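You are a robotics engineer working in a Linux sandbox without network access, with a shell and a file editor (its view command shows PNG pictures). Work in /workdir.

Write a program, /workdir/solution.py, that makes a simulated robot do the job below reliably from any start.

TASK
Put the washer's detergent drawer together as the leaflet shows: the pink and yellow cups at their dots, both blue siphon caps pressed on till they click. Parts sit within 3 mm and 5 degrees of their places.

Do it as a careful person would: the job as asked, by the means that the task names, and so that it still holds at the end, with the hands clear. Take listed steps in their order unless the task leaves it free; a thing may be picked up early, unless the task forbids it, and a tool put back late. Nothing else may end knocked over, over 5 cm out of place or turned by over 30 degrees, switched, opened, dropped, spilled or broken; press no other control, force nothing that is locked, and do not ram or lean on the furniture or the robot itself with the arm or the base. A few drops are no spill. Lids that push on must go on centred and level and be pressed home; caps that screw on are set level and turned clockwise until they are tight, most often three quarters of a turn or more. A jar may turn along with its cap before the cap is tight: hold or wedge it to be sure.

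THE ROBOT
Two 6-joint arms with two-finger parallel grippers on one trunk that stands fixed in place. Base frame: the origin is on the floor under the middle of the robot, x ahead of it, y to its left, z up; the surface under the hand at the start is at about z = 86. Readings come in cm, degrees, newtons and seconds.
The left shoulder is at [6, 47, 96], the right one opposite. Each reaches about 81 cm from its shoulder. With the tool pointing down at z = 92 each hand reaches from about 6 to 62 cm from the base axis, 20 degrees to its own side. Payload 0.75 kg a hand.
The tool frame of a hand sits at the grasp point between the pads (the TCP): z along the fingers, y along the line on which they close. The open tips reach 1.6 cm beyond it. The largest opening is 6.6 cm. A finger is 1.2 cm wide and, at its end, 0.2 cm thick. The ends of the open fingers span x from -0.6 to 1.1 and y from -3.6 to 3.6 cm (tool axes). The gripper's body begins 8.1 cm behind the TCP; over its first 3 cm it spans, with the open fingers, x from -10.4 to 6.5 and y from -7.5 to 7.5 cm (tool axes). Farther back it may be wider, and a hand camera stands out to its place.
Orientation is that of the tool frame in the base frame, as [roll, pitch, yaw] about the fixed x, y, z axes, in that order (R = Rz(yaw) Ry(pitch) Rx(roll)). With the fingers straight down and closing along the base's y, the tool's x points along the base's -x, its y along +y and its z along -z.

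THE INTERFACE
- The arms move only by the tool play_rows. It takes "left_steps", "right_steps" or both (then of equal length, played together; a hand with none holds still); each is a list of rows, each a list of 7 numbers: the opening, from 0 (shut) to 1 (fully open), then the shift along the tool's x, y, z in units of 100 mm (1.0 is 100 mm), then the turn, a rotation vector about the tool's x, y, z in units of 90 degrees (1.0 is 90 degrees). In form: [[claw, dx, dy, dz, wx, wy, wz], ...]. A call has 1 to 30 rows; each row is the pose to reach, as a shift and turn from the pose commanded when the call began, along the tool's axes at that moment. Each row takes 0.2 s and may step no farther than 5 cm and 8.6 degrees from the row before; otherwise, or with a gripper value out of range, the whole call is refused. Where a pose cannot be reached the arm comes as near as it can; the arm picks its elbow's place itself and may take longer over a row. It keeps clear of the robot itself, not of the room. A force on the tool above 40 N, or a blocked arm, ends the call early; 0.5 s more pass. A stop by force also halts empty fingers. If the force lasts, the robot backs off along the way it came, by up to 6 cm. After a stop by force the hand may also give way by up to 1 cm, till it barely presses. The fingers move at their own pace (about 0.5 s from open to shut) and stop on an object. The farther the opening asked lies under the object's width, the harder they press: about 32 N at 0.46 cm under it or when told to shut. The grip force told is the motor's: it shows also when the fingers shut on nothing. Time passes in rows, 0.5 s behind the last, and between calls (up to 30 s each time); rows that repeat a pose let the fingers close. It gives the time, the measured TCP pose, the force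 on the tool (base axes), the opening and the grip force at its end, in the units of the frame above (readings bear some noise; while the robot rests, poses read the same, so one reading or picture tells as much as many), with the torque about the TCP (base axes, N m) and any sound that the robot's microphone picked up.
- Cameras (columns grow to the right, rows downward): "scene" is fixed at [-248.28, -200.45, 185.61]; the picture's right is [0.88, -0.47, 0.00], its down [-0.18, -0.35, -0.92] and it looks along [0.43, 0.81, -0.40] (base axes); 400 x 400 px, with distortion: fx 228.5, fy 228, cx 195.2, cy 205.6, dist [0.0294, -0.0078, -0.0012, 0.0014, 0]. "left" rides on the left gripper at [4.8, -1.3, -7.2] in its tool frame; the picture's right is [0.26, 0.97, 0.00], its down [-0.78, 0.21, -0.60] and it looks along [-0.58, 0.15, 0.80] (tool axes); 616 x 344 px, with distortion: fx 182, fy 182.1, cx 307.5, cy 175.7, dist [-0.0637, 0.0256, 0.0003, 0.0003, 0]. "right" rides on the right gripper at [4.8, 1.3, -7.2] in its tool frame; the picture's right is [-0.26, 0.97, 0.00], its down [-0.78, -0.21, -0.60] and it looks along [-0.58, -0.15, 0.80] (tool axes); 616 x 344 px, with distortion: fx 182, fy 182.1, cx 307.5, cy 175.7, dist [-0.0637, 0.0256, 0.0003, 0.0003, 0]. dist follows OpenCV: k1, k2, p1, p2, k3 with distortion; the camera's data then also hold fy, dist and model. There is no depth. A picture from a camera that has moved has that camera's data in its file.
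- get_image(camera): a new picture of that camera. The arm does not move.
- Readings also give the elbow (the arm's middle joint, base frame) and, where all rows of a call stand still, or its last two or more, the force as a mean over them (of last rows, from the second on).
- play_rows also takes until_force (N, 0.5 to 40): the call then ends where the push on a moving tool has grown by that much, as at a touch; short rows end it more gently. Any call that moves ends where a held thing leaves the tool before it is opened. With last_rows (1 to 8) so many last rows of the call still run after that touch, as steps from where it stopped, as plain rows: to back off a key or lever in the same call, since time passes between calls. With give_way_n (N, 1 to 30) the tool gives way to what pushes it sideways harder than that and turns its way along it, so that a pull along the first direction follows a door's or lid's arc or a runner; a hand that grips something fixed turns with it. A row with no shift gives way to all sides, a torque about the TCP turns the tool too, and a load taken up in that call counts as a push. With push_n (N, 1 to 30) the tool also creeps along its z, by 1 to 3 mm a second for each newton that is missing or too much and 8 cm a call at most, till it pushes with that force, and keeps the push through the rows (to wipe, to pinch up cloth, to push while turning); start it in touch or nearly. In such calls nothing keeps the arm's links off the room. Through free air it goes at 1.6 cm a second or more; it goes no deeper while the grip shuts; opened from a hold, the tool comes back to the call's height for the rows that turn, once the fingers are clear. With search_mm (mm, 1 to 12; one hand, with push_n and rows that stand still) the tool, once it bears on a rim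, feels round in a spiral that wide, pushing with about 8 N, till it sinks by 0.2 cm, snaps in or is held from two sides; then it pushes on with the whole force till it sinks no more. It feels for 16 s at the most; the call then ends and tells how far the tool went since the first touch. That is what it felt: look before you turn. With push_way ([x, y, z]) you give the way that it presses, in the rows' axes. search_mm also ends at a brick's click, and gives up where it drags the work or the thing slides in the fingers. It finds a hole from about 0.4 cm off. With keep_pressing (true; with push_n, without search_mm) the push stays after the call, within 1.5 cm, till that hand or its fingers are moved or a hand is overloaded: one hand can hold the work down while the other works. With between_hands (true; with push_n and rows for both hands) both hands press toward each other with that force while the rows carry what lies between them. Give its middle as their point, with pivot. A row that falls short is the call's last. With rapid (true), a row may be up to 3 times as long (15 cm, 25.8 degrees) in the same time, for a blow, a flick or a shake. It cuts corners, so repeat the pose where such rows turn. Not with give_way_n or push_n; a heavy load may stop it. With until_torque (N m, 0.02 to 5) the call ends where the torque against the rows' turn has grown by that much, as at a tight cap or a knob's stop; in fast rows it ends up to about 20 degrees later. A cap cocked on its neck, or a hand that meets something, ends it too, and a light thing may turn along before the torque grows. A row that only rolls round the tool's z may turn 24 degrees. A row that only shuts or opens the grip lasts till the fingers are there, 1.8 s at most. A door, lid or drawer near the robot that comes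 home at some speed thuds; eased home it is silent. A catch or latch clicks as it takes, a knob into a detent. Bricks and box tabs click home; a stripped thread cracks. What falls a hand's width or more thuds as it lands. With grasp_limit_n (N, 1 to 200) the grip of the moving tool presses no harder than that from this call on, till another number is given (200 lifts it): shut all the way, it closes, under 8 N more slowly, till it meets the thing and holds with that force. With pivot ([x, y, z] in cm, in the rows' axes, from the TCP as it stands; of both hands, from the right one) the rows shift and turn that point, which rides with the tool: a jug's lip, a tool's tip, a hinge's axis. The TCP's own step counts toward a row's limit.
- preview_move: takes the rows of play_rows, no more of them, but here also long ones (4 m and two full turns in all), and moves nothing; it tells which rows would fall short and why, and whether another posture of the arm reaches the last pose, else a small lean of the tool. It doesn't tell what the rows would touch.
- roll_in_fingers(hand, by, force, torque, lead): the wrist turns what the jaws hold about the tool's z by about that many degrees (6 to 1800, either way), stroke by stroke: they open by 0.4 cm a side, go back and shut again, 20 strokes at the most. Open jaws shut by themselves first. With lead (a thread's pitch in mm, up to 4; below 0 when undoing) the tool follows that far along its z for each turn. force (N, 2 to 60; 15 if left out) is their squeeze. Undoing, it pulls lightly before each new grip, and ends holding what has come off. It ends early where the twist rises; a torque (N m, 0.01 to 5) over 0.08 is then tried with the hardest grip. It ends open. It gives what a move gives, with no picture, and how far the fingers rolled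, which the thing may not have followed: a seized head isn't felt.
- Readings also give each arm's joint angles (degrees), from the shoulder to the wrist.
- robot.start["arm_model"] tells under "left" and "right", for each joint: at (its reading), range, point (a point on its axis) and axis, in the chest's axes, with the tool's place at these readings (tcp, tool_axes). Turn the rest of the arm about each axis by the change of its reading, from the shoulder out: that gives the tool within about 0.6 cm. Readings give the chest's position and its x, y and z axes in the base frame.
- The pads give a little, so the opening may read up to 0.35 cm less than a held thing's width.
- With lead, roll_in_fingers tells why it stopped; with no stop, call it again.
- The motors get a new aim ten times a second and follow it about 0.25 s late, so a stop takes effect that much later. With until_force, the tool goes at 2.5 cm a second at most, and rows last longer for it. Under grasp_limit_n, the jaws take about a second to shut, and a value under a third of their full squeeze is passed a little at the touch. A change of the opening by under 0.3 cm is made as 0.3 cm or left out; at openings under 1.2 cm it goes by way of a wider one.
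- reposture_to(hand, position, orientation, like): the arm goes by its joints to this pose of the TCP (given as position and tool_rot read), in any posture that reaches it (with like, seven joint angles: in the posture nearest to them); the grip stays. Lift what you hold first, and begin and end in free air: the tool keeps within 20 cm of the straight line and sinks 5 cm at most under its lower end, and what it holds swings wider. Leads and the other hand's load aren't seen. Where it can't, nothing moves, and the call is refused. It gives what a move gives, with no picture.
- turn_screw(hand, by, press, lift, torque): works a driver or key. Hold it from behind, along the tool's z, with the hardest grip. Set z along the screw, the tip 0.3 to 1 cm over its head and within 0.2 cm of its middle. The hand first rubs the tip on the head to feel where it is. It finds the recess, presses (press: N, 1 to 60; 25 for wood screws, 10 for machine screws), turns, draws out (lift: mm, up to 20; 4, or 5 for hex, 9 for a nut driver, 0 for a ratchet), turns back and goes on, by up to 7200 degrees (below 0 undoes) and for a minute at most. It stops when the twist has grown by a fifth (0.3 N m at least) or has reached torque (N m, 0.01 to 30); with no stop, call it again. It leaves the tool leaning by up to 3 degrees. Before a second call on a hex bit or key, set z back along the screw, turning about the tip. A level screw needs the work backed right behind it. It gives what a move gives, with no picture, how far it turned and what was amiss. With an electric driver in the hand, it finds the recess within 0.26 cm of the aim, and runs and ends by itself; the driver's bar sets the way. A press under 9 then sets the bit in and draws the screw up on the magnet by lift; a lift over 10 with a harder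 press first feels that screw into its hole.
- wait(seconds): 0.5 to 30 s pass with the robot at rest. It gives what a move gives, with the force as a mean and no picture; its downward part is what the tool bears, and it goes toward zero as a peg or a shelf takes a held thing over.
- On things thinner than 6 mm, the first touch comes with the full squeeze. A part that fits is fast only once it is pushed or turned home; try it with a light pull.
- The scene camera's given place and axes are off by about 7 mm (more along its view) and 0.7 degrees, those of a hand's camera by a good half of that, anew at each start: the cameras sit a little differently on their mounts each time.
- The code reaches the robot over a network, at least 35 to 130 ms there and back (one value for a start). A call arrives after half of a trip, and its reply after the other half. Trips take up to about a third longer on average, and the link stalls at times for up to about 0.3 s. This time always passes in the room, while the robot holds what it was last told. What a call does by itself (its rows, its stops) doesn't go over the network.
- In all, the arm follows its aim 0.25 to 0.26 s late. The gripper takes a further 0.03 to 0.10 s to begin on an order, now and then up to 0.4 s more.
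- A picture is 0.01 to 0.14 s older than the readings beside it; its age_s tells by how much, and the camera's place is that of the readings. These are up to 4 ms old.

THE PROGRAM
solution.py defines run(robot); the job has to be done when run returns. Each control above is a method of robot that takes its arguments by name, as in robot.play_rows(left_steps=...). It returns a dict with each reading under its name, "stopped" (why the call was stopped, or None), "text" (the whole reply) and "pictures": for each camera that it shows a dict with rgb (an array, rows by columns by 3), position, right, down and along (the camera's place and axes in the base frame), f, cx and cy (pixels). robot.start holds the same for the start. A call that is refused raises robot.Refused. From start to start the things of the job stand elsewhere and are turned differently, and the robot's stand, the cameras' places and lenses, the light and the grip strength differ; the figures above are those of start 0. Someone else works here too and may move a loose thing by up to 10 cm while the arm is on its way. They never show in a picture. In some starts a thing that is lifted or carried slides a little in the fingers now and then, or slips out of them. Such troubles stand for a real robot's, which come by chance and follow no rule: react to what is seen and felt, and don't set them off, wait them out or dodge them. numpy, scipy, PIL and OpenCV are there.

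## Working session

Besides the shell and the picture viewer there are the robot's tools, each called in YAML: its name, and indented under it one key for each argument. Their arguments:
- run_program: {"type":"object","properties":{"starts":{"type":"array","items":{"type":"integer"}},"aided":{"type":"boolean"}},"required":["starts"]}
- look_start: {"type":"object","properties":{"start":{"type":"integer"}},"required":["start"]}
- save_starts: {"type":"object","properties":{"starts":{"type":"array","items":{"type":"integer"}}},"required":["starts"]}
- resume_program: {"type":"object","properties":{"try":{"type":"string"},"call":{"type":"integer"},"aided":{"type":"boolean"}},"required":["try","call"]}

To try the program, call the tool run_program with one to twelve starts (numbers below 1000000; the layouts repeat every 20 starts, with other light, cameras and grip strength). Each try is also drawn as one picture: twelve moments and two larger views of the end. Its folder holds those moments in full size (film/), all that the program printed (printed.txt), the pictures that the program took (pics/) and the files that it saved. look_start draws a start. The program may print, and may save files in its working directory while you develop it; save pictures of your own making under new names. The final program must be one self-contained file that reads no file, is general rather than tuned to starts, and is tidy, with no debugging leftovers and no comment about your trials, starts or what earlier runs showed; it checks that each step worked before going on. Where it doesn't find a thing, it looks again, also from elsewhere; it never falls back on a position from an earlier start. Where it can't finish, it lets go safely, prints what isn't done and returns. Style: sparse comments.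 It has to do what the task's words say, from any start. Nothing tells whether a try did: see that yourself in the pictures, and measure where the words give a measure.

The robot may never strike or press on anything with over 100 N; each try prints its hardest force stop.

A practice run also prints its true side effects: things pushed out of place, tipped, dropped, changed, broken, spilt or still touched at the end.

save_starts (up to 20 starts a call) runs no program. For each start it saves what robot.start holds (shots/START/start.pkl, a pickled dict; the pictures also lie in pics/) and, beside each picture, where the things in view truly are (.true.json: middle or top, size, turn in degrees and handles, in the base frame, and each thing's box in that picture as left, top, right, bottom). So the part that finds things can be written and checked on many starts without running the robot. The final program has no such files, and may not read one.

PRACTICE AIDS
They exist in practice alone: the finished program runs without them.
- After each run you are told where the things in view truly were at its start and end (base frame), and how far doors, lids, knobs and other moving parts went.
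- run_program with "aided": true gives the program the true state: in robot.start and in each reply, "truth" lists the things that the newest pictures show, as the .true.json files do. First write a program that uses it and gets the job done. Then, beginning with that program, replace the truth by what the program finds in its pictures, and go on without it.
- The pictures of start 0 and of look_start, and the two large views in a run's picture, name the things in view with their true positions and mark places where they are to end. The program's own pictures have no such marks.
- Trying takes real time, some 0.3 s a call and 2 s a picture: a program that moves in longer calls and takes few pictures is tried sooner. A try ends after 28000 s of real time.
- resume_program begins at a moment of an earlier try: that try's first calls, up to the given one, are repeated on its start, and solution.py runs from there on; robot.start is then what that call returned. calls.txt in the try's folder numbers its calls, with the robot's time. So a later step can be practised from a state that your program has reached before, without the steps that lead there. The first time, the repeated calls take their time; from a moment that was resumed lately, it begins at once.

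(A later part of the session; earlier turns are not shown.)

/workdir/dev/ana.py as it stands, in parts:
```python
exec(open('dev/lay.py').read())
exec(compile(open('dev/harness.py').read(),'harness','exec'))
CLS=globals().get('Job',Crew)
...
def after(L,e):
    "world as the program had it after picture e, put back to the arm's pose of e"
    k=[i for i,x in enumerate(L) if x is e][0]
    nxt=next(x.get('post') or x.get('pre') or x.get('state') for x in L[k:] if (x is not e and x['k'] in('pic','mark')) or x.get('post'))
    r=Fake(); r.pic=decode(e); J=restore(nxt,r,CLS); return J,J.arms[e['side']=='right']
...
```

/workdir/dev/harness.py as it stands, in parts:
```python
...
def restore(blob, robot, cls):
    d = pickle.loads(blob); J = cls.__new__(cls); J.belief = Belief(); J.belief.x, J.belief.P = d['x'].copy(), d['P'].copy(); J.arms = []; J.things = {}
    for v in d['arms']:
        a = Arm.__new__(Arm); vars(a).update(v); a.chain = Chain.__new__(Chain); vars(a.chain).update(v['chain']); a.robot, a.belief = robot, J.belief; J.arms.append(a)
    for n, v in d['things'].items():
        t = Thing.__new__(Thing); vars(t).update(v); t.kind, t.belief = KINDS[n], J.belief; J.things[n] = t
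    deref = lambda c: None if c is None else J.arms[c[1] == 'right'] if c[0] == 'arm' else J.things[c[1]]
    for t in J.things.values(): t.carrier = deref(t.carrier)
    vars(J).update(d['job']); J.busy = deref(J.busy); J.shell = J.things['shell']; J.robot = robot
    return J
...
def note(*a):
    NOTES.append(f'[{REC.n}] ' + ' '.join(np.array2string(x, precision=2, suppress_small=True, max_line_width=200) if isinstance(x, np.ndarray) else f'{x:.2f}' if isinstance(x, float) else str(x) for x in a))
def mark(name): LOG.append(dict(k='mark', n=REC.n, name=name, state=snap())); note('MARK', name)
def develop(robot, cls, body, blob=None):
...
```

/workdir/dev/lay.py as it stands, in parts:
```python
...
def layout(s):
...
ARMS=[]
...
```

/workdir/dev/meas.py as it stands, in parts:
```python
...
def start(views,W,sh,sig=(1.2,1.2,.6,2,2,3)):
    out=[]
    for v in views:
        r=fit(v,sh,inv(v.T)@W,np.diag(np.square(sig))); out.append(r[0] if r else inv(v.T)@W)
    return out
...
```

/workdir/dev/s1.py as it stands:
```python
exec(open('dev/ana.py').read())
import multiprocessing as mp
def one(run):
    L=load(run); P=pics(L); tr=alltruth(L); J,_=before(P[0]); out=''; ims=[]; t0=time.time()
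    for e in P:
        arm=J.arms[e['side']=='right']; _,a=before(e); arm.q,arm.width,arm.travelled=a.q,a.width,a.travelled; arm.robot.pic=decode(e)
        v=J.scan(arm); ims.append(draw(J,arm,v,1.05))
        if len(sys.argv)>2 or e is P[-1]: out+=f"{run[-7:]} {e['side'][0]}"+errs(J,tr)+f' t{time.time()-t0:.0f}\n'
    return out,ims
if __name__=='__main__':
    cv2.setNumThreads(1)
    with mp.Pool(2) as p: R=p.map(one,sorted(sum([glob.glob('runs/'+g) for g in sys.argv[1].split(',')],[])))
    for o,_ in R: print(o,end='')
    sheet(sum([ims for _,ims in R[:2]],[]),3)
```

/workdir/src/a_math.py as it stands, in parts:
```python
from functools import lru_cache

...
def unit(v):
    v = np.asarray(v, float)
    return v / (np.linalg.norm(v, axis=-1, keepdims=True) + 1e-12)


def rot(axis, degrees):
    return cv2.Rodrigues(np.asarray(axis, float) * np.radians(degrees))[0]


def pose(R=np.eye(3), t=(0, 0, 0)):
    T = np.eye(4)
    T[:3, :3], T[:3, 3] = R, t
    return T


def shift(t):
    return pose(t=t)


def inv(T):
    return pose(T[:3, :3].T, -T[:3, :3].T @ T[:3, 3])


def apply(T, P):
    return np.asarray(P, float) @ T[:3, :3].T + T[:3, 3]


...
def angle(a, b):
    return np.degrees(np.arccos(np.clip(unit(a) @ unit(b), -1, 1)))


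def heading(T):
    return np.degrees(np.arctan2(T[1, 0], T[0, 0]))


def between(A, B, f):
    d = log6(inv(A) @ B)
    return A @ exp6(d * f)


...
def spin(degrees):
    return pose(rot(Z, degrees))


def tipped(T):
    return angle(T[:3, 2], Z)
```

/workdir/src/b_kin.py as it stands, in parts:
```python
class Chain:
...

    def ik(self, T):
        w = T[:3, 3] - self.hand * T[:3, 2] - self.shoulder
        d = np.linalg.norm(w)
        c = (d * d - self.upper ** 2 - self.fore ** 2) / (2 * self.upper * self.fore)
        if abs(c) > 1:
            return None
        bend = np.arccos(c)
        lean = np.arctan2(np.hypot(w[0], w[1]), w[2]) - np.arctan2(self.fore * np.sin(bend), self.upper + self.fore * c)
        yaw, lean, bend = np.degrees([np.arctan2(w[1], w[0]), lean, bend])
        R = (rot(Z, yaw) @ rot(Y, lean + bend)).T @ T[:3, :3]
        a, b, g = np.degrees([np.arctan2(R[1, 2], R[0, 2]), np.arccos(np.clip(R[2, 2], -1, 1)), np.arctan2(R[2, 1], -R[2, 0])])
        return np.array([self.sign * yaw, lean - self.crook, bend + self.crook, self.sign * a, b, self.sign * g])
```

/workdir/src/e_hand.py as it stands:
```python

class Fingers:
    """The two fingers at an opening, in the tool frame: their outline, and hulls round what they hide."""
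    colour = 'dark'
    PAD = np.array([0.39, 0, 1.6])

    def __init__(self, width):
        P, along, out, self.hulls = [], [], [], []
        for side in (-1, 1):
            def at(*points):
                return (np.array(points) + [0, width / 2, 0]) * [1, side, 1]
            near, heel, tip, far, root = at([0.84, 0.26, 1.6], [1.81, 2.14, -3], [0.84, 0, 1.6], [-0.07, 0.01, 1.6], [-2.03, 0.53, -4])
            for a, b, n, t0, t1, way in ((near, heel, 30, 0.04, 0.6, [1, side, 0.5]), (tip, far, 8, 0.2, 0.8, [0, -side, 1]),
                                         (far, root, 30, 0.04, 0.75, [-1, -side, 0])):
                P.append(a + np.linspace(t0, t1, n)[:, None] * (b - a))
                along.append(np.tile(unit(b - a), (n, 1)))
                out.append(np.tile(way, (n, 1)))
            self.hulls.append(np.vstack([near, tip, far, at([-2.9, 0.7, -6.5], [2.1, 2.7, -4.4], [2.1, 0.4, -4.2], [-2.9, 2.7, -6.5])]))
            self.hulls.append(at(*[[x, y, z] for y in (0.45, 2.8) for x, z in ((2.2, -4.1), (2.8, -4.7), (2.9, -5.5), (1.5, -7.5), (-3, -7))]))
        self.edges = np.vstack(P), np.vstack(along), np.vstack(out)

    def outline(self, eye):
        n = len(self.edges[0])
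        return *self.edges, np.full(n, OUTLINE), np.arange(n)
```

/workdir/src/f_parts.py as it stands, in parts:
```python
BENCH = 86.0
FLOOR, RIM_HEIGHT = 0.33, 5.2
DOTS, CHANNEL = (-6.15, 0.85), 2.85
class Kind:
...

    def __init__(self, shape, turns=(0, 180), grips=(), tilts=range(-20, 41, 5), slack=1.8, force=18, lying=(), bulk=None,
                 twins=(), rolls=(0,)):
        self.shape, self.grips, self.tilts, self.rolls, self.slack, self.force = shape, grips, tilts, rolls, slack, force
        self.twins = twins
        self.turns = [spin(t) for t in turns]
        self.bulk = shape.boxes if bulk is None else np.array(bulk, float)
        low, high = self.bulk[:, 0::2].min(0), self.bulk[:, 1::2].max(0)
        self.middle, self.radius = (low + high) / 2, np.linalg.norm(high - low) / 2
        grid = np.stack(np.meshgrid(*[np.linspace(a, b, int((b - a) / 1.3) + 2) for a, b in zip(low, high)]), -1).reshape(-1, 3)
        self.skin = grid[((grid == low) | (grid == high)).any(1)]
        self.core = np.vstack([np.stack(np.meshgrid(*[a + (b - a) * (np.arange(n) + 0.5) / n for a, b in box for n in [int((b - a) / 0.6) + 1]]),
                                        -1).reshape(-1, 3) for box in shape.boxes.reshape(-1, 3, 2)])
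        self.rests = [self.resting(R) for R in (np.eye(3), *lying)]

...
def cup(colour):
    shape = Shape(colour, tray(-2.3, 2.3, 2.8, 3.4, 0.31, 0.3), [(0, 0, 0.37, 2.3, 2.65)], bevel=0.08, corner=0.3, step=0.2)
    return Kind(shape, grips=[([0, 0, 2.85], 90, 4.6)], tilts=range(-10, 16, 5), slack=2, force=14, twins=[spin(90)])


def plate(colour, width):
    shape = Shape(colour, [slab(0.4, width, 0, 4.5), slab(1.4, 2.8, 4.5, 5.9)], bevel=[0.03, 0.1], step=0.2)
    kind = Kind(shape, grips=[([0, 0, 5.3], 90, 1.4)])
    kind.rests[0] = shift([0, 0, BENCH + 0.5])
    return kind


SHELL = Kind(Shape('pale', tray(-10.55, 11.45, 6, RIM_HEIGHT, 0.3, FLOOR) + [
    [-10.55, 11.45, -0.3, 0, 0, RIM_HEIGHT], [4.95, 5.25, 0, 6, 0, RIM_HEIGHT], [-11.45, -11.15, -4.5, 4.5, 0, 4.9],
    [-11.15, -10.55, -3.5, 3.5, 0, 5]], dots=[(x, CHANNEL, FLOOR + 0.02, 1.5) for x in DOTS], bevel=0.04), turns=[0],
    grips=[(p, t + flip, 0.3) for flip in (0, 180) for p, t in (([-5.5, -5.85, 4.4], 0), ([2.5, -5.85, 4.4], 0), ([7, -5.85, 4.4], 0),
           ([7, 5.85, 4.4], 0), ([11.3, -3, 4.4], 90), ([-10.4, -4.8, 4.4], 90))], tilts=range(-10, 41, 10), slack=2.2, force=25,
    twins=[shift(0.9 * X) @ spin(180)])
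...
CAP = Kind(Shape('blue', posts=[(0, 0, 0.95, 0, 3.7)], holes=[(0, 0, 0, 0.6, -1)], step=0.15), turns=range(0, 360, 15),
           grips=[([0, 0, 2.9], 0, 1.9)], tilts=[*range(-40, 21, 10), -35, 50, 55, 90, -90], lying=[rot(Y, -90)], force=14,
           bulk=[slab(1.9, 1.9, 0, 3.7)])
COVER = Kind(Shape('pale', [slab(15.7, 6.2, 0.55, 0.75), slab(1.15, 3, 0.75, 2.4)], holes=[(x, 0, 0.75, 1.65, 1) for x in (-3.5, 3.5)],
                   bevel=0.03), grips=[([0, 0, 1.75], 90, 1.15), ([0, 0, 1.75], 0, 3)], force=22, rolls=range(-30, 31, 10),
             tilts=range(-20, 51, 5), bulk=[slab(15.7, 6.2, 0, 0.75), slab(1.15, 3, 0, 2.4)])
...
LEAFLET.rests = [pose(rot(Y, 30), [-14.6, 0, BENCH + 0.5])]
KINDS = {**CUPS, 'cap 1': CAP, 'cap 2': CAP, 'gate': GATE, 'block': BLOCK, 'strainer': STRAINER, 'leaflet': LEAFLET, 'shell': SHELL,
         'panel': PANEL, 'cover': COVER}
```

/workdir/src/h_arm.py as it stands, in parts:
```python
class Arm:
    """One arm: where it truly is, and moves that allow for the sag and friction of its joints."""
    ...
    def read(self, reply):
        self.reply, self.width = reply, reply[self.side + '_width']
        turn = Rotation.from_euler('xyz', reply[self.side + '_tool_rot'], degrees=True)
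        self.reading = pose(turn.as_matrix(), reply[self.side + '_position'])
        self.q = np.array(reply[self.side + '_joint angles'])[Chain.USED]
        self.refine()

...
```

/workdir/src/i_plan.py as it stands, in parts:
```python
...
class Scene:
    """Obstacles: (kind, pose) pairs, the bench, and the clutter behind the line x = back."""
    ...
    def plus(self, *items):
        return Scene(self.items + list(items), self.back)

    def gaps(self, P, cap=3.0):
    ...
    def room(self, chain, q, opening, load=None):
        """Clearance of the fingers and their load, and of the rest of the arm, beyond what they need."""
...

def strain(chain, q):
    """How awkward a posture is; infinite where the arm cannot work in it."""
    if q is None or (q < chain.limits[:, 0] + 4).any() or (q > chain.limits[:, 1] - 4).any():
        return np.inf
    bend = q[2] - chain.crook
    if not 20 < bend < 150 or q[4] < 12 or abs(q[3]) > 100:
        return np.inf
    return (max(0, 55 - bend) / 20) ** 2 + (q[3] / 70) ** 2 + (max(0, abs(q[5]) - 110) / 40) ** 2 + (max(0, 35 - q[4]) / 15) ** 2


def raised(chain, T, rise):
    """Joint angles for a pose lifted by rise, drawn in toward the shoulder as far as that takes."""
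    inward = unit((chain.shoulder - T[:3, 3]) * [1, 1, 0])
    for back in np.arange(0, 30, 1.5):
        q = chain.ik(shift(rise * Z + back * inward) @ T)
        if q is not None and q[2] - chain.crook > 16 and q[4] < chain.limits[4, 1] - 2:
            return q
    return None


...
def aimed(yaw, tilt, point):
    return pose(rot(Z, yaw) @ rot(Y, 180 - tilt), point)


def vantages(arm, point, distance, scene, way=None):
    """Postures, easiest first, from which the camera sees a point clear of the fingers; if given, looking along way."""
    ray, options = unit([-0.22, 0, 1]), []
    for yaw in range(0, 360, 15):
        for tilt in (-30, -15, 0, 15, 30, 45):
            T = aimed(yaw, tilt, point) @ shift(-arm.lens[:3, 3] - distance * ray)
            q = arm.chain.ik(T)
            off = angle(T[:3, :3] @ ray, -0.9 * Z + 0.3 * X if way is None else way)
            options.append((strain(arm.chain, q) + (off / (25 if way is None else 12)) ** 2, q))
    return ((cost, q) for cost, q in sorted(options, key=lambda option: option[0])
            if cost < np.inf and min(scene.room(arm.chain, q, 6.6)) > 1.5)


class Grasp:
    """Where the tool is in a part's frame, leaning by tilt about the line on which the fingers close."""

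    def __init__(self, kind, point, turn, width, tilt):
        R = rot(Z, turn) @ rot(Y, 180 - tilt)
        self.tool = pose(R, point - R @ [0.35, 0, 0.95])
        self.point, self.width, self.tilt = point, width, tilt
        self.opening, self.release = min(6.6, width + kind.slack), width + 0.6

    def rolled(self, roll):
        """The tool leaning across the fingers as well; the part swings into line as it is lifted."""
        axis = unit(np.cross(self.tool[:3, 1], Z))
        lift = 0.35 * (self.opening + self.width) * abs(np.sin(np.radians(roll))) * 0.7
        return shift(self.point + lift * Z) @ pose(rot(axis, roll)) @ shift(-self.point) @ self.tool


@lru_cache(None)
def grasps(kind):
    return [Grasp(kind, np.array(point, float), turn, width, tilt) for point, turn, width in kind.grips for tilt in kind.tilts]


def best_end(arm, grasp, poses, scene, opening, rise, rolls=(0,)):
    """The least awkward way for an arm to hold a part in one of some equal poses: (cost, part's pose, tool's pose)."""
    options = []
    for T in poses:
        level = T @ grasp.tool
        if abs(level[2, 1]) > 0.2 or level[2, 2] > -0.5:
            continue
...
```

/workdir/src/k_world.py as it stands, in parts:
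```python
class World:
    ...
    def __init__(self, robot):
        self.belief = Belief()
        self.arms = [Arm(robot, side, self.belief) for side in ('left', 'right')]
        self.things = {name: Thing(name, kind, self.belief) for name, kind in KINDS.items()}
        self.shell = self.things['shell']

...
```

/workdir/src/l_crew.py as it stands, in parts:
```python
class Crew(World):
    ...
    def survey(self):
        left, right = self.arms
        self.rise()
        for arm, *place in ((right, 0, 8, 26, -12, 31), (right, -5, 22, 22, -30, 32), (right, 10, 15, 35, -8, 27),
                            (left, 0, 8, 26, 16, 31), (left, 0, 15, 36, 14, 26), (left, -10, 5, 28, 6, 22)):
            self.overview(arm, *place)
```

View /workdir/dev/v.png

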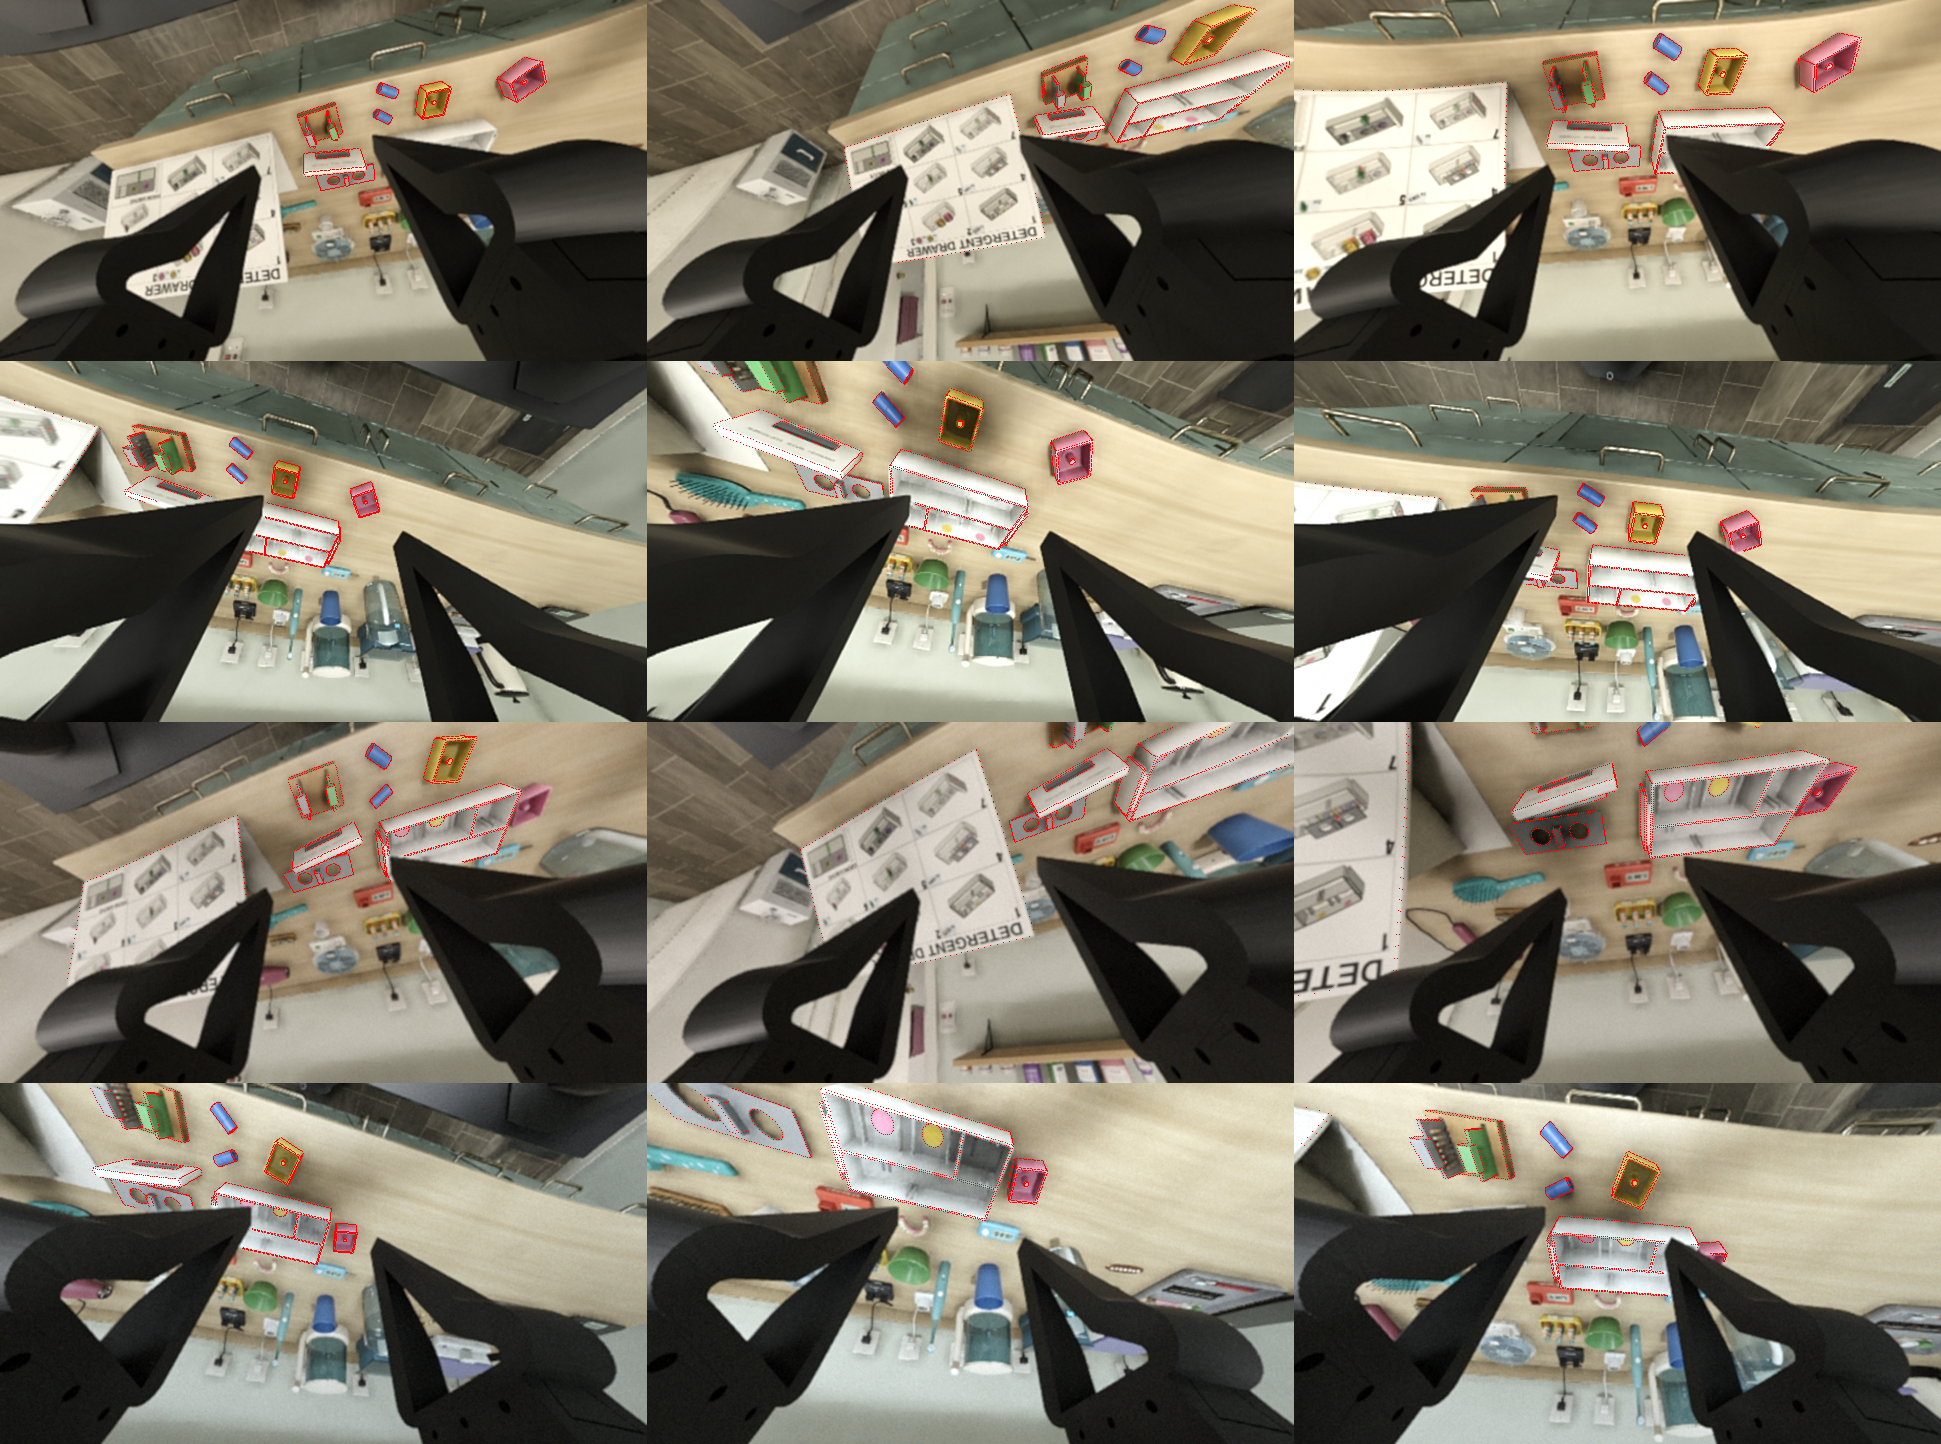

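```bash
cd /workdir
python3 - <<'E'
s=open('src/b_kin.py').read()
a=s.index("    def ik(self, T):")
s=s[:a]+'''    def solve(self, T):
        """Joint angles for an array of poses; NaN where they are out of reach."""
        x, y, z = np.moveaxis(T[..., :3, 3] - self.hand * T[..., :3, 2] - self.shoulder, -1, 0)
        c = (x * x + y * y + z * z - self.upper ** 2 - self.fore ** 2) / (2 * self.upper * self.fore)
        bend = np.arccos(np.where(np.abs(c) > 1, np.nan, c))
        yaw, lean = np.arctan2(y, x), np.arctan2(np.hypot(x, y), z) - np.arctan2(self.fore * np.sin(bend), self.upper + self.fore * c)
        cy, sy, cp, sp = [f(v)[..., None] for v in (yaw, lean + bend) for f in (np.cos, np.sin)]
        ahead, aside = cy * T[..., 0, :3] + sy * T[..., 1, :3], cy * T[..., 1, :3] - sy * T[..., 0, :3]
        down, along = cp * ahead - sp * T[..., 2, :3], sp * ahead + cp * T[..., 2, :3]
        q = [yaw, lean, bend, np.arctan2(aside[..., 2], down[..., 2]), np.arccos(np.clip(along[..., 2], -1, 1)),
             np.arctan2(along[..., 1], -along[..., 0])]
        return np.degrees(np.stack(q, -1)) * [self.sign, 1, 1, self.sign, 1, self.sign] + [0, -self.crook, self.crook, 0, 0, 0]

    def ik(self, T):
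        q = self.solve(T)
        return None if np.isnan(q).any() else q

    def strain(self, q):
        """How awkward postures are; infinite where the arm cannot work in them."""
        bend, twist, pitch, roll = q[..., 2] - self.crook, np.abs(q[..., 3]), q[..., 4], np.abs(q[..., 5])
        fits = ((q > self.limits[:, 0] + 4) & (q < self.limits[:, 1] - 4)).all(-1) & (bend > 20) & (bend < 150) & (pitch > 12) & (twist < 100)
        excess = np.maximum([(55 - bend) / 20, twist / 70, (roll - 110) / 40, (35 - pitch) / 15], 0)
        return np.where(fits, np.square(excess).sum(0), np.inf)
'''
open('src/b_kin.py','w').write(s)
s=open('src/i_plan.py').read()
a=s.index("def strain("); b=s.index("def raised(")
s=s[:a]+s[b:]
a=s.index("def vantages(")
s=s[:a]+'''def vantages(arm, point, distance, scene, way=None):
    """Postures, easiest first, from which the camera sees a point clear of the fingers; if given, looking along way."""
    ray = unit([-0.22, 0, 1])
    T = np.array([aimed(yaw, tilt, point) for yaw in range(0, 360, 15) for tilt in range(-30, 46, 15)]) @ shift(-arm.lens[:3, 3] - distance * ray)
    wanted, leeway = (unit([0.3, 0, -1]), 25) if way is None else (unit(way), 12)
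    q = arm.chain.solve(T)
    cost = arm.chain.strain(q) + (np.degrees(np.arccos(np.clip(T[:, :3, :3] @ ray @ wanted, -1, 1))) / leeway) ** 2
    return ((cost[k], q[k]) for k in np.argsort(cost) if cost[k] < np.inf and min(scene.room(arm.chain, q[k], 6.6)) > 1.5)


class Grasp:
    """Where the tool is in a part's frame, leaning by tilt about the line on which the fingers close."""

    def __init__(self, point, turn, width, tilt):
        R = rot(Z, turn) @ rot(Y, 180 - tilt)
        self.tool, self.point, self.width = pose(R, point - R @ PAD), point, width

    def rolled(self, roll):
        """The tool leaning across the fingers as well; the part swings into line as it is lifted."""
        axis = unit(np.cross(self.tool[:3, 1], Z))
        lift = 0.5 * (self.width + 1) * abs(np.sin(np.radians(roll)))
        return shift(self.point + lift * Z) @ pose(rot(axis, roll)) @ shift(-self.point) @ self.tool


@lru_cache(None)
def grasps(kind, rolls):
    """All grasps of a kind, the tool's pose for each in every turn and roll, and what those cost."""
    found = [Grasp(np.array(point, float), turn, width, tilt) for point, turn, width in kind.grips for tilt in kind.tilts]
    level = np.array([[turn @ g.tool for turn in kind.turns for _ in rolls] for g in found])
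    tools = np.array([[turn @ g.rolled(roll) for turn in kind.turns for roll in rolls] for g in found])
    return found, level, tools, np.tile(np.abs(rolls) / 4, len(kind.turns))


class Holds:
    """The ways in which arms can hold a part at a pose and lift it by rise; cost is by arm, grasp and variant."""

    def __init__(self, arms, T, level, tools, extra, rise):
        self.arms, self.tools, slope = arms, T @ tools, np.abs((T @ level)[..., 2, 1])
        self.low, self.high = [np.array([arm.chain.solve(shift(h * Z) @ self.tools) for arm in arms]) for h in (0, rise)]
        lean = np.degrees(np.arccos(np.clip(-self.tools[..., 2, 2], -1, 1)))
        self.cost = np.array([arm.chain.strain(a) + arm.chain.strain(b) for arm, a, b in zip(arms, self.low, self.high)]) / 2
        self.cost += np.where((slope < 0.25) & (lean < 60), (lean / 35) ** 2 + 60 * slope ** 2 + extra, np.inf)

    def clear(self, a, g, scene, opening):
        """The cheapest variant that keeps clear of the scene: (cost, tool's pose)."""
        best, chain = (np.inf, None), self.arms[a].chain
        for v in np.argsort(self.cost[a, g]):
            if self.cost[a, g, v] >= best[0]:
                break
            fingers, body = scene.room(chain, self.low[a, g, v], opening)
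            cost = self.cost[a, g, v] + 3 * max(0, 1.2 - body) + 2 * max(0, 0.4 - fingers)
            if min(fingers, body) > 0 and cost < best[0] and min(scene.room(chain, self.high[a, g, v], opening)) > 0:
                best = cost, self.tools[a, g, v]
        return best


@lru_cache(64)
def holds(arms, kind, packed, rise, picking):
    return Holds(arms, np.frombuffer(packed).reshape(4, 4), *grasps(kind, kind.rolls if picking else (0,))[1:], rise)


Way = namedtuple('Way', 'cost arm grasp tool goal', defaults=[None] * 4)


def best_way(arms, kind, start, goal, rise, scene=None):
    """The cheapest pick at start and put at goal. Without a scene only a lower bound of its cost is given."""
    pick, put = holds(arms, kind, start.tobytes(), 3, True), holds(arms, kind, goal.tobytes(), rise, False)
    bound, best = pick.cost.min(2) + put.cost.min(2), Way(np.inf)
    if scene is None:
        return Way(bound.min())
    before = scene.plus((kind, start))
    for a, g in zip(*np.unravel_index(np.argsort(bound, None), bound.shape)):
        if bound[a, g] >= best.cost:
            break
        grasp = grasps(kind, (0,))[0][g]
        cost = put.clear(a, g, scene, grasp.width + RELEASE)[0]
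        if cost < best.cost:
            more, tool = pick.clear(a, g, before, grasp.width + NARROW)
            if cost + more < best.cost:
                best = Way(cost + more, arms[a], grasp, inv(start) @ tool, goal)
    return best
'''
open('src/i_plan.py','w').write(s)
s=open('src/a_math.py').read()
s=s.replace("from functools","from collections import namedtuple\nfrom functools")
open('src/a_math.py','w').write(s)
s=open('src/e_hand.py').read()
s=s.replace("    PAD = np.array([0.39, 0, 1.6])\n","")
s=s.replace("\n\nclass Fingers:","\n\nPAD = np.array([0.35, 0, 0.95])\nRELEASE, NARROW = 0.6, 0.9\n\n\nclass Fingers:")
open('src/e_hand.py','w').write(s)
s=open('src/f_parts.py').read()
s=s.replace("rolls=range(-30, 31, 10)","rolls=(0, -10, 10, -20, 20, -30, 30)")
s=s.replace("grips=[([0, 0, 2.85], 90, 4.6)], tilts=range(-10, 16, 5)","grips=[([0, 0, 2.75], 90, 4.6), ([0, 0, 2.75], 0, 5.6)], tilts=range(-10, 31, 5)")
s=s.replace("tilts=range(-20, 41, 5), slack=1.8","tilts=range(-20, 46, 5), slack=1.8")
s=s.replace("tilts=[*range(-40, 21, 10), -35, 50, 55, 90, -90]","tilts=[*range(-40, 31, 10), -35, 50, 55, 70, 90, -90, -70]")
open('src/f_parts.py','w').write(s)
s=open('src/k_world.py').read()
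s=s.replace("self.arms = [Arm(robot, side, self.belief) for side in ('left', 'right')]","self.arms = tuple(Arm(robot, side, self.belief) for side in ('left', 'right'))")
open('src/k_world.py','w').write(s)
s=open('dev/harness.py').read()
s=s.replace("    for n, v in d['things'].items():","    J.arms = tuple(J.arms)\n    for n, v in d['things'].items():")
open('dev/harness.py','w').write(s)
E
cat > src/m_plan.py <<'E'


class Planner:
    """Chooses the next pick and place: a part to its seat, or else a move that makes that easier."""
    EASY, RISE = 5.5, 6

    def __init__(self, arms, loose, fixed, seated, seats, field):
        """loose and fixed hold poses on the bench by name; seated and seats are in the shell's frame."""
        self.arms, self.loose, self.fixed, self.seated, self.seats, self.field = arms, loose, fixed, seated, seats, field
        self.rng = np.random.default_rng(1)

    def scene(self, loose, name):
        poses = {**loose, **self.fixed}
        if name != 'shell':
            poses.update({n: loose['shell'] @ T for n, T in self.seated.items()})
        return Scene([(KINDS[n], T) for n, T in poses.items() if n != name], self.field[1])

    def way(self, name, loose, goal, rise, check):
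        scene = self.scene(loose, name) if check else None
        if check and name == 'shell':
            scene = scene.plus(*[(KINDS[n], loose['shell'] @ T) for n, T in self.seated.items()])
        return best_way(self.arms, KINDS[name], loose[name], goal, rise, scene)

    def direct(self, name, loose, check=True):
        return self.way(name, loose, loose['shell'] @ self.seats[name], self.RISE, check)

    def outlook(self, name, loose, check):
        """The cost of seating this part and, up to a detour's worth each, the later ones."""
        cost = self.direct(name, loose, check).cost
        later = [n for n in self.seats if n != name and n in loose and not n.startswith('cap')]
        return cost + sum(min(9, self.direct(n, loose, False).cost) for n in later) if cost < np.inf else cost

    def spots(self, name, rests, count):
        """Free poses on the bench; for the shell, those to which it can slide."""
        kind, here, scene = KINDS[name], self.loose[name], self.scene(self.loose, name)
        x0, x1, y0, y1 = self.field
        sliding = kind is SHELL
        close = min(1.0, scene.gaps(apply(here, kind.skin)).min() - 0.1) if sliding else 0
        for _ in range(25 * count):
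            T = shift([self.rng.uniform(x0, x1), self.rng.uniform(y0, y1), 0]) @ spin(self.rng.uniform(0, 360)) @ rests[self.rng.integers(len(rests))]
            P = apply(T, kind.skin)
            if P[:, 0].min() < x0 - 3 * sliding or P[:, 0].max() > x1 or sliding and angle(T[:3, 0], here[:3, 0]) > 100:
                continue
            if scene.gaps(P).min() > (1.5 if sliding else 2.5) and (not sliding or all(
                    scene.gaps(apply(between(here, T, f), kind.skin)).min() > close for f in np.linspace(0.1, 0.9, 9))):
                yield T
                count -= 1
                if not count:
                    return

    def detour(self, mover, after, rests, weight=1.0):
        """The best spot for mover, by the cost of taking it there and of what comes after: (total cost, mover, way)."""
        def total(T, check):
            way = self.way(mover, self.loose, T, 3, check)
            far = np.linalg.norm((T - self.loose[mover])[:3, 3]) / 40
            return weight * way.cost + far + (after({**self.loose, mover: T}, check) if way.cost < np.inf else 0), mover, way

        best = np.inf, mover, None
        for bound, T in sorted(((total(T, False)[0], T) for T in self.spots(mover, rests, 400)), key=first)[:30]:
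            if bound < best[0] - 0.2:
                best = min(best, total(T, True), key=first)
        return best

    def choose(self, name):
        """The name of the thing to move next, and the way."""
        kind, loose = KINDS[name], self.loose
        way = self.direct(name, loose)
        best = way.cost, name, way
        if way.cost > self.EASY:
            cost, _, relay = self.detour(name, lambda state, check: self.direct(name, state, check).cost, kind.rests[:1])
            best = min(best, (cost + 4, name, relay), key=first)
            later = sum(min(9, self.direct(n, loose, False).cost) for n in self.seats if n != name and n in loose and not n.startswith('cap'))
            cost, _, slide = self.detour('shell', lambda state, check: self.outlook(name, state, check), SHELL.rests, 0.4)
            best = min(best, (cost - later + 3, 'shell', slide), key=first)
        return best[1:]
E
python3 - <<'E'
s=open('/workdir/src/a_math.py').read()
s+='''def first(items):
    return items[0]
'''
s=s.replace("    return angle(T[:3, 2], Z)\n\n\ndef first","    return angle(T[:3, 2], Z)\n\n\ndef first")
s=s.replace("    return angle(T[:3, 2], Z)\ndef first","    return angle(T[:3, 2], Z)\n\n\ndef first")
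open('/workdir/src/a_math.py','w').write(s)
s=open('/workdir/src/f_parts.py').read()
s=s.replace("    kind.rests[0] = shift([0, 0, BENCH + 0.5])\n","    kind.rests[0] = shift([0, 0, BENCH + 0.5])\n")
open('/workdir/src/f_parts.py','w').write(s)
E
cat > dev/p4.py <<'E'
exec(open('dev/lay.py').read())
import multiprocessing as mp
SEAT={'pink':shift((DOTS[0],CHANNEL,FLOOR)),'yellow':shift((DOTS[1],CHANNEL,FLOOR)),'cap 1':shift((DOTS[0],CHANNEL,1.2)),'cap 2':shift((DOTS[1],CHANNEL,1.2)),'cover':shift((-2.65,CHANNEL,4.65)),'gate':shift((-1.55,-3,FLOOR)),'strainer':shift((9.15,CHANNEL,FLOOR)),'panel':shift((-11.75,0,0))}
AR=tuple(ARMS)
def one(s):
    Lo=layout(s); t0=time.time()
    if s==2: Lo['cover']=(COVER,at(56.6,-8.8,-89))
    loose={n.replace('cap','cap '):T for n,(k,T) in Lo.items() if n not in('leaflet','block')}; fixed={n:Lo[n][1] for n in('leaflet','block')}
    P=np.vstack([apply(T,k.skin) for n,(k,T) in Lo.items() if n!='leaflet']); field=(P[:,0].min(),P[:,0].max(),P[:,1].min(),P[:,1].max()+5)
    seated={}; out=f'{s:2d}'
    for n in SEAT:
        if n not in loose: continue
        out+=f' |{n[:2]}'
        for k in range(5):
            m,w=Planner(AR,loose,fixed,seated,{k:v for k,v in SEAT.items() if k not in seated},field).choose(n)
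            if w is None or w.cost==np.inf: out+=' FAIL'; break
            tl=angle((w.goal@w.grasp.tool)[:3,2],-Z)
            if m==n and np.allclose(w.goal,loose['shell']@SEAT[n]): out+=f' {w.arm.side[0]}{w.cost:.1f}/{tl:.0f}'; break
            out+=f' [{m[:2]} {w.arm.side[0]}{w.cost:.0f}'+(f' {w.goal[0,3]:.0f},{w.goal[1,3]:.0f},{heading(w.goal):.0f}' if m=='shell' else '')+']'; loose[m]=w.goal
        del loose[n]; seated[n]=SEAT[n]
    return out+f' t{time.time()-t0:.0f}'
if __name__=='__main__':
    with mp.Pool(2) as p:
        for o in p.imap(one,range(20) if len(sys.argv)<2 else map(int,sys.argv[1].split(','))): print(o)
E
export OMP_NUM_THREADS=1; tail -8 src/a_math.py; time python3 dev/p4.py
```

```text
def tipped(T):
    return angle(T[:3, 2], Z)


def first(items):
    return items[0]multiprocessing.pool.RemoteTraceback: 
"""
Traceback (most recent call last):
  File "/workdir/dev/p4.py", line 15, in one
    m,w=Planner(AR,loose,fixed,seated,{k:v for k,v in SEAT.items() if k not in seated},field).choose(n)
        ~~~~~~~~~~~~~~~~~~~~~~~~~~~~~~~~~~~~~~~~~~~~~~~~~~~~~~~~~~~~~~~~~~~~~~~~~~~~~~~~~~~~~~~~~~~~^^^
  File "/workdir/src/m_plan.py", line 67, in choose
    way = self.direct(name, loose)
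  File "/workdir/src/m_plan.py", line 25, in direct
    return self.way(name, loose, loose['shell'] @ self.seats[name], self.RISE, check)
           ~~~~~~~~^^^^^^^^^^^^^^^^^^^^^^^^^^^^^^^^^^^^^^^^^^^^^^^^^^^^^^^^^^^^^^^^^^
  File "/workdir/src/m_plan.py", line 22, in way
    return best_way(self.arms, KINDS[name], loose[name], goal, rise, scene)
  File "/workdir/src/i_plan.py", line 170, in best_way
    cost = put.clear(a, g, scene, grasp.width + RELEASE)[0]
           ~~~~~~~~~^^^^^^^^^^^^^^^^^^^^^^^^^^^^^^^^^^^^
  File "/workdir/src/i_plan.py", line 147, in clear
    best = cost, self.tools[a, g, v]
                 ~~~~~~~~~~^^^^^^^^^
IndexError: index 2 is out of bounds for axis 1 with size 2
"""

The above exception was the direct cause of the following exception:

Traceback (most recent call last):
  File "/workdir/dev/p4.py", line 24, in <module>
    for o in p.imap(one,range(20) if len(sys.argv)<2 else map(int,sys.argv[1].split(','))): print(o)
             ~~~~~~^^^^^^^^^^^^^^^^^^^^^^^^^^^^^^^^^^^^^^^^^^^^^^^^^^^^^^^^^^^^^^^^^^^^^^^
IndexError: index 2 is out of bounds for axis 1 with size 2

real	0m0.586s
user	0m0.537s
sys	0m0.058s
```

```bash
cd /workdir; sed -i 's/best = cost, self.tools\[a, g, v\]/best = cost, self.tools[g, v]/' src/i_plan.py; export OMP_NUM_THREADS=1; time python3 dev/p4.py
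```

```text
 0 |pi l0.6/0 |ye l0.6/0 |ca [sh l0 41,14,139] l8.7/40 |ca l8.0/40 |co [sh l0 36,10,84] [sh l0 38,4,72] r5.0/10 |ga l4.2/40 |st [st r3] l2.8/30 |pa r0.5/5 t33
 1 |pi l0.6/0 |ye l0.6/0 |ca [sh l0 35,34,-11] l7.6/40 |ca l7.7/40 |co l1.9/20 |ga l0.1/5 |st l0.7/15 |pa l1.9/20 t23
 2 |pi l1.2/15 |ye l2.2/20 |ca [sh l0 44,21,-22] l7.3/40 |ca l9.1/40 |co [sh l0 41,7,76] r9.7/20 |ga [sh l2 47,5,-4] r2.3/30 |st [sh l1 42,12,-68] r4.3/40 |pa [sh l1 45,5,18] r1.4/15 t40
 3 |pi l0.6/0 |ye l0.7/5 |ca [ca l7] l0.0/0 |ca FAIL |co [co r0] l0.2/0 |ga l5.4/40 |st [st r0] l0.5/15 |pa l3.6/15 t22
 4 |pi l1.9/20 |ye [sh l0 50,24,-36] l0.7/0 |ca l10.2/40 |ca l0.7/20 |co [co r3] l0.3/0 |ga [sh l1 52,5,-16] r3.4/35 |st [sh l1 45,13,-59] r6.1/45 |pa [sh l0 44,10,7] r2.7/30 t26
 5 |pi l0.6/0 |ye l0.7/5 |ca l0.0/0 |ca [sh l1 42,2,-16] l8.1/40 |co [sh r1 42,9,41] [sh l0 36,9,67] r2.1/20 |ga l1.2/20 |st l2.8/30 |pa r0.5/0 t26
 6 |pi l0.9/10 |ye l2.3/20 |ca FAIL |ca [ca r8] l1.2/20 |co [co r1] l1.5/20 |ga [sh l0 39,5,-58] r1.2/20 |st r1.3/25 |pa [sh l1 41,6,34] r0.6/5 t20
 7 |pi l2.1/10 |ye l0.7/5 |ca FAIL |ca [sh l0 36,6,143] r9.4/40 |co r2.5/10 |ga r2.1/30 |st r1.2/20 |pa r2.3/25 t13
 8 |pi l0.7/5 |ye l1.2/15 |ca [sh l0 36,7,-32] l7.6/40 |ca [ca r8] l0.0/0 |co [sh l0 35,4,1] r3.1/20 |ga r0.5/15 |st r4.5/40 |pa r0.7/10 t24
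 9 |pi l0.7/5 |ye l1.1/10 |ca FAIL |ca FAIL |co [sh l0 33,6,179] r2.5/15 |ga r2.2/30 |st r0.4/15 |pa [sh l0 32,8,88] r0.4/0 t22
10 |pi l0.6/0 |ye l0.8/5 |ca [sh l0 38,11,-52] l8.0/40 |ca FAIL |co [sh l0 33,8,-77] l9.9/45 |ga r3.0/30 |st r1.0/20 |pa l5.3/40 t28
11 |pi l0.6/0 |ye l0.8/5 |ca [sh l0 38,22,-10] l7.8/40 |ca [sh l0 38,36,31] l7.4/40 |co [co r5] l0.2/0 |ga l1.2/20 |st l4.7/35 |pa l5.1/40 t40
12 |pi l0.8/5 |ye l1.3/15 |ca FAIL |ca [sh l0 40,9,-57] l7.5/40 |co FAIL |ga r2.8/35 |st r2.8/35 |pa FAIL t21
13 |pi l1.0/15 |ye l1.3/15 |ca [sh l0 42,6,-77] l7.8/40 |ca [sh l0 37,7,-27] r7.8/40 |co [sh l0 38,0,8] r2.0/20 |ga r0.3/10 |st [sh r0 37,-1,-30] r1.1/20 |pa r1.0/10 t28
14 |pi l1.5/15 |ye [sh l0 45,7,-87] l2.0/20 |ca FAIL |ca FAIL |co [sh l1 38,0,179] r1.9/15 |ga r1.6/25 |st r0.0/0 |pa r5.4/40 t18
15 |pi l0.6/0 |ye l0.7/5 |ca l0.0/0 |ca FAIL |co [sh l0 36,9,177] [sh l0 37,5,-147] r8.4/25 |ga l5.6/40 |st r0.8/20 |pa l4.3/40 t23
16 |pi l0.6/0 |ye l0.6/0 |ca l0.0/0 |ca FAIL |co [co r0] l0.2/0 |ga [sh l0 34,8,-70] r2.1/25 |st r1.0/20 |pa l4.6/40 t16
17 |pi l0.7/5 |ye l1.1/10 |ca FAIL |ca FAIL |co [sh l0 33,8,179] r3.4/20 |ga r3.0/35 |st r0.5/15 |pa [sh l0 30,7,92] r0.4/0 t22
18 |pi l0.7/0 |ye l1.1/10 |ca l0.1/0 |ca FAIL |co FAIL |ga l2.0/20 |st [sh l0 41,15,-58] r5.7/45 |pa l5.1/40 t15
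19 |pi l1.0/10 |ye l2.1/20 |ca FAIL |ca FAIL |co [co r7] l1.4/20 |ga l3.9/35 |st [sh l3 57,-2,-92] r3.9/40 |pa [sh l3 54,10,-35] l4.8/40 t20
real	4m8.426s
user	7m57.006s
sys	0m0.132s
```

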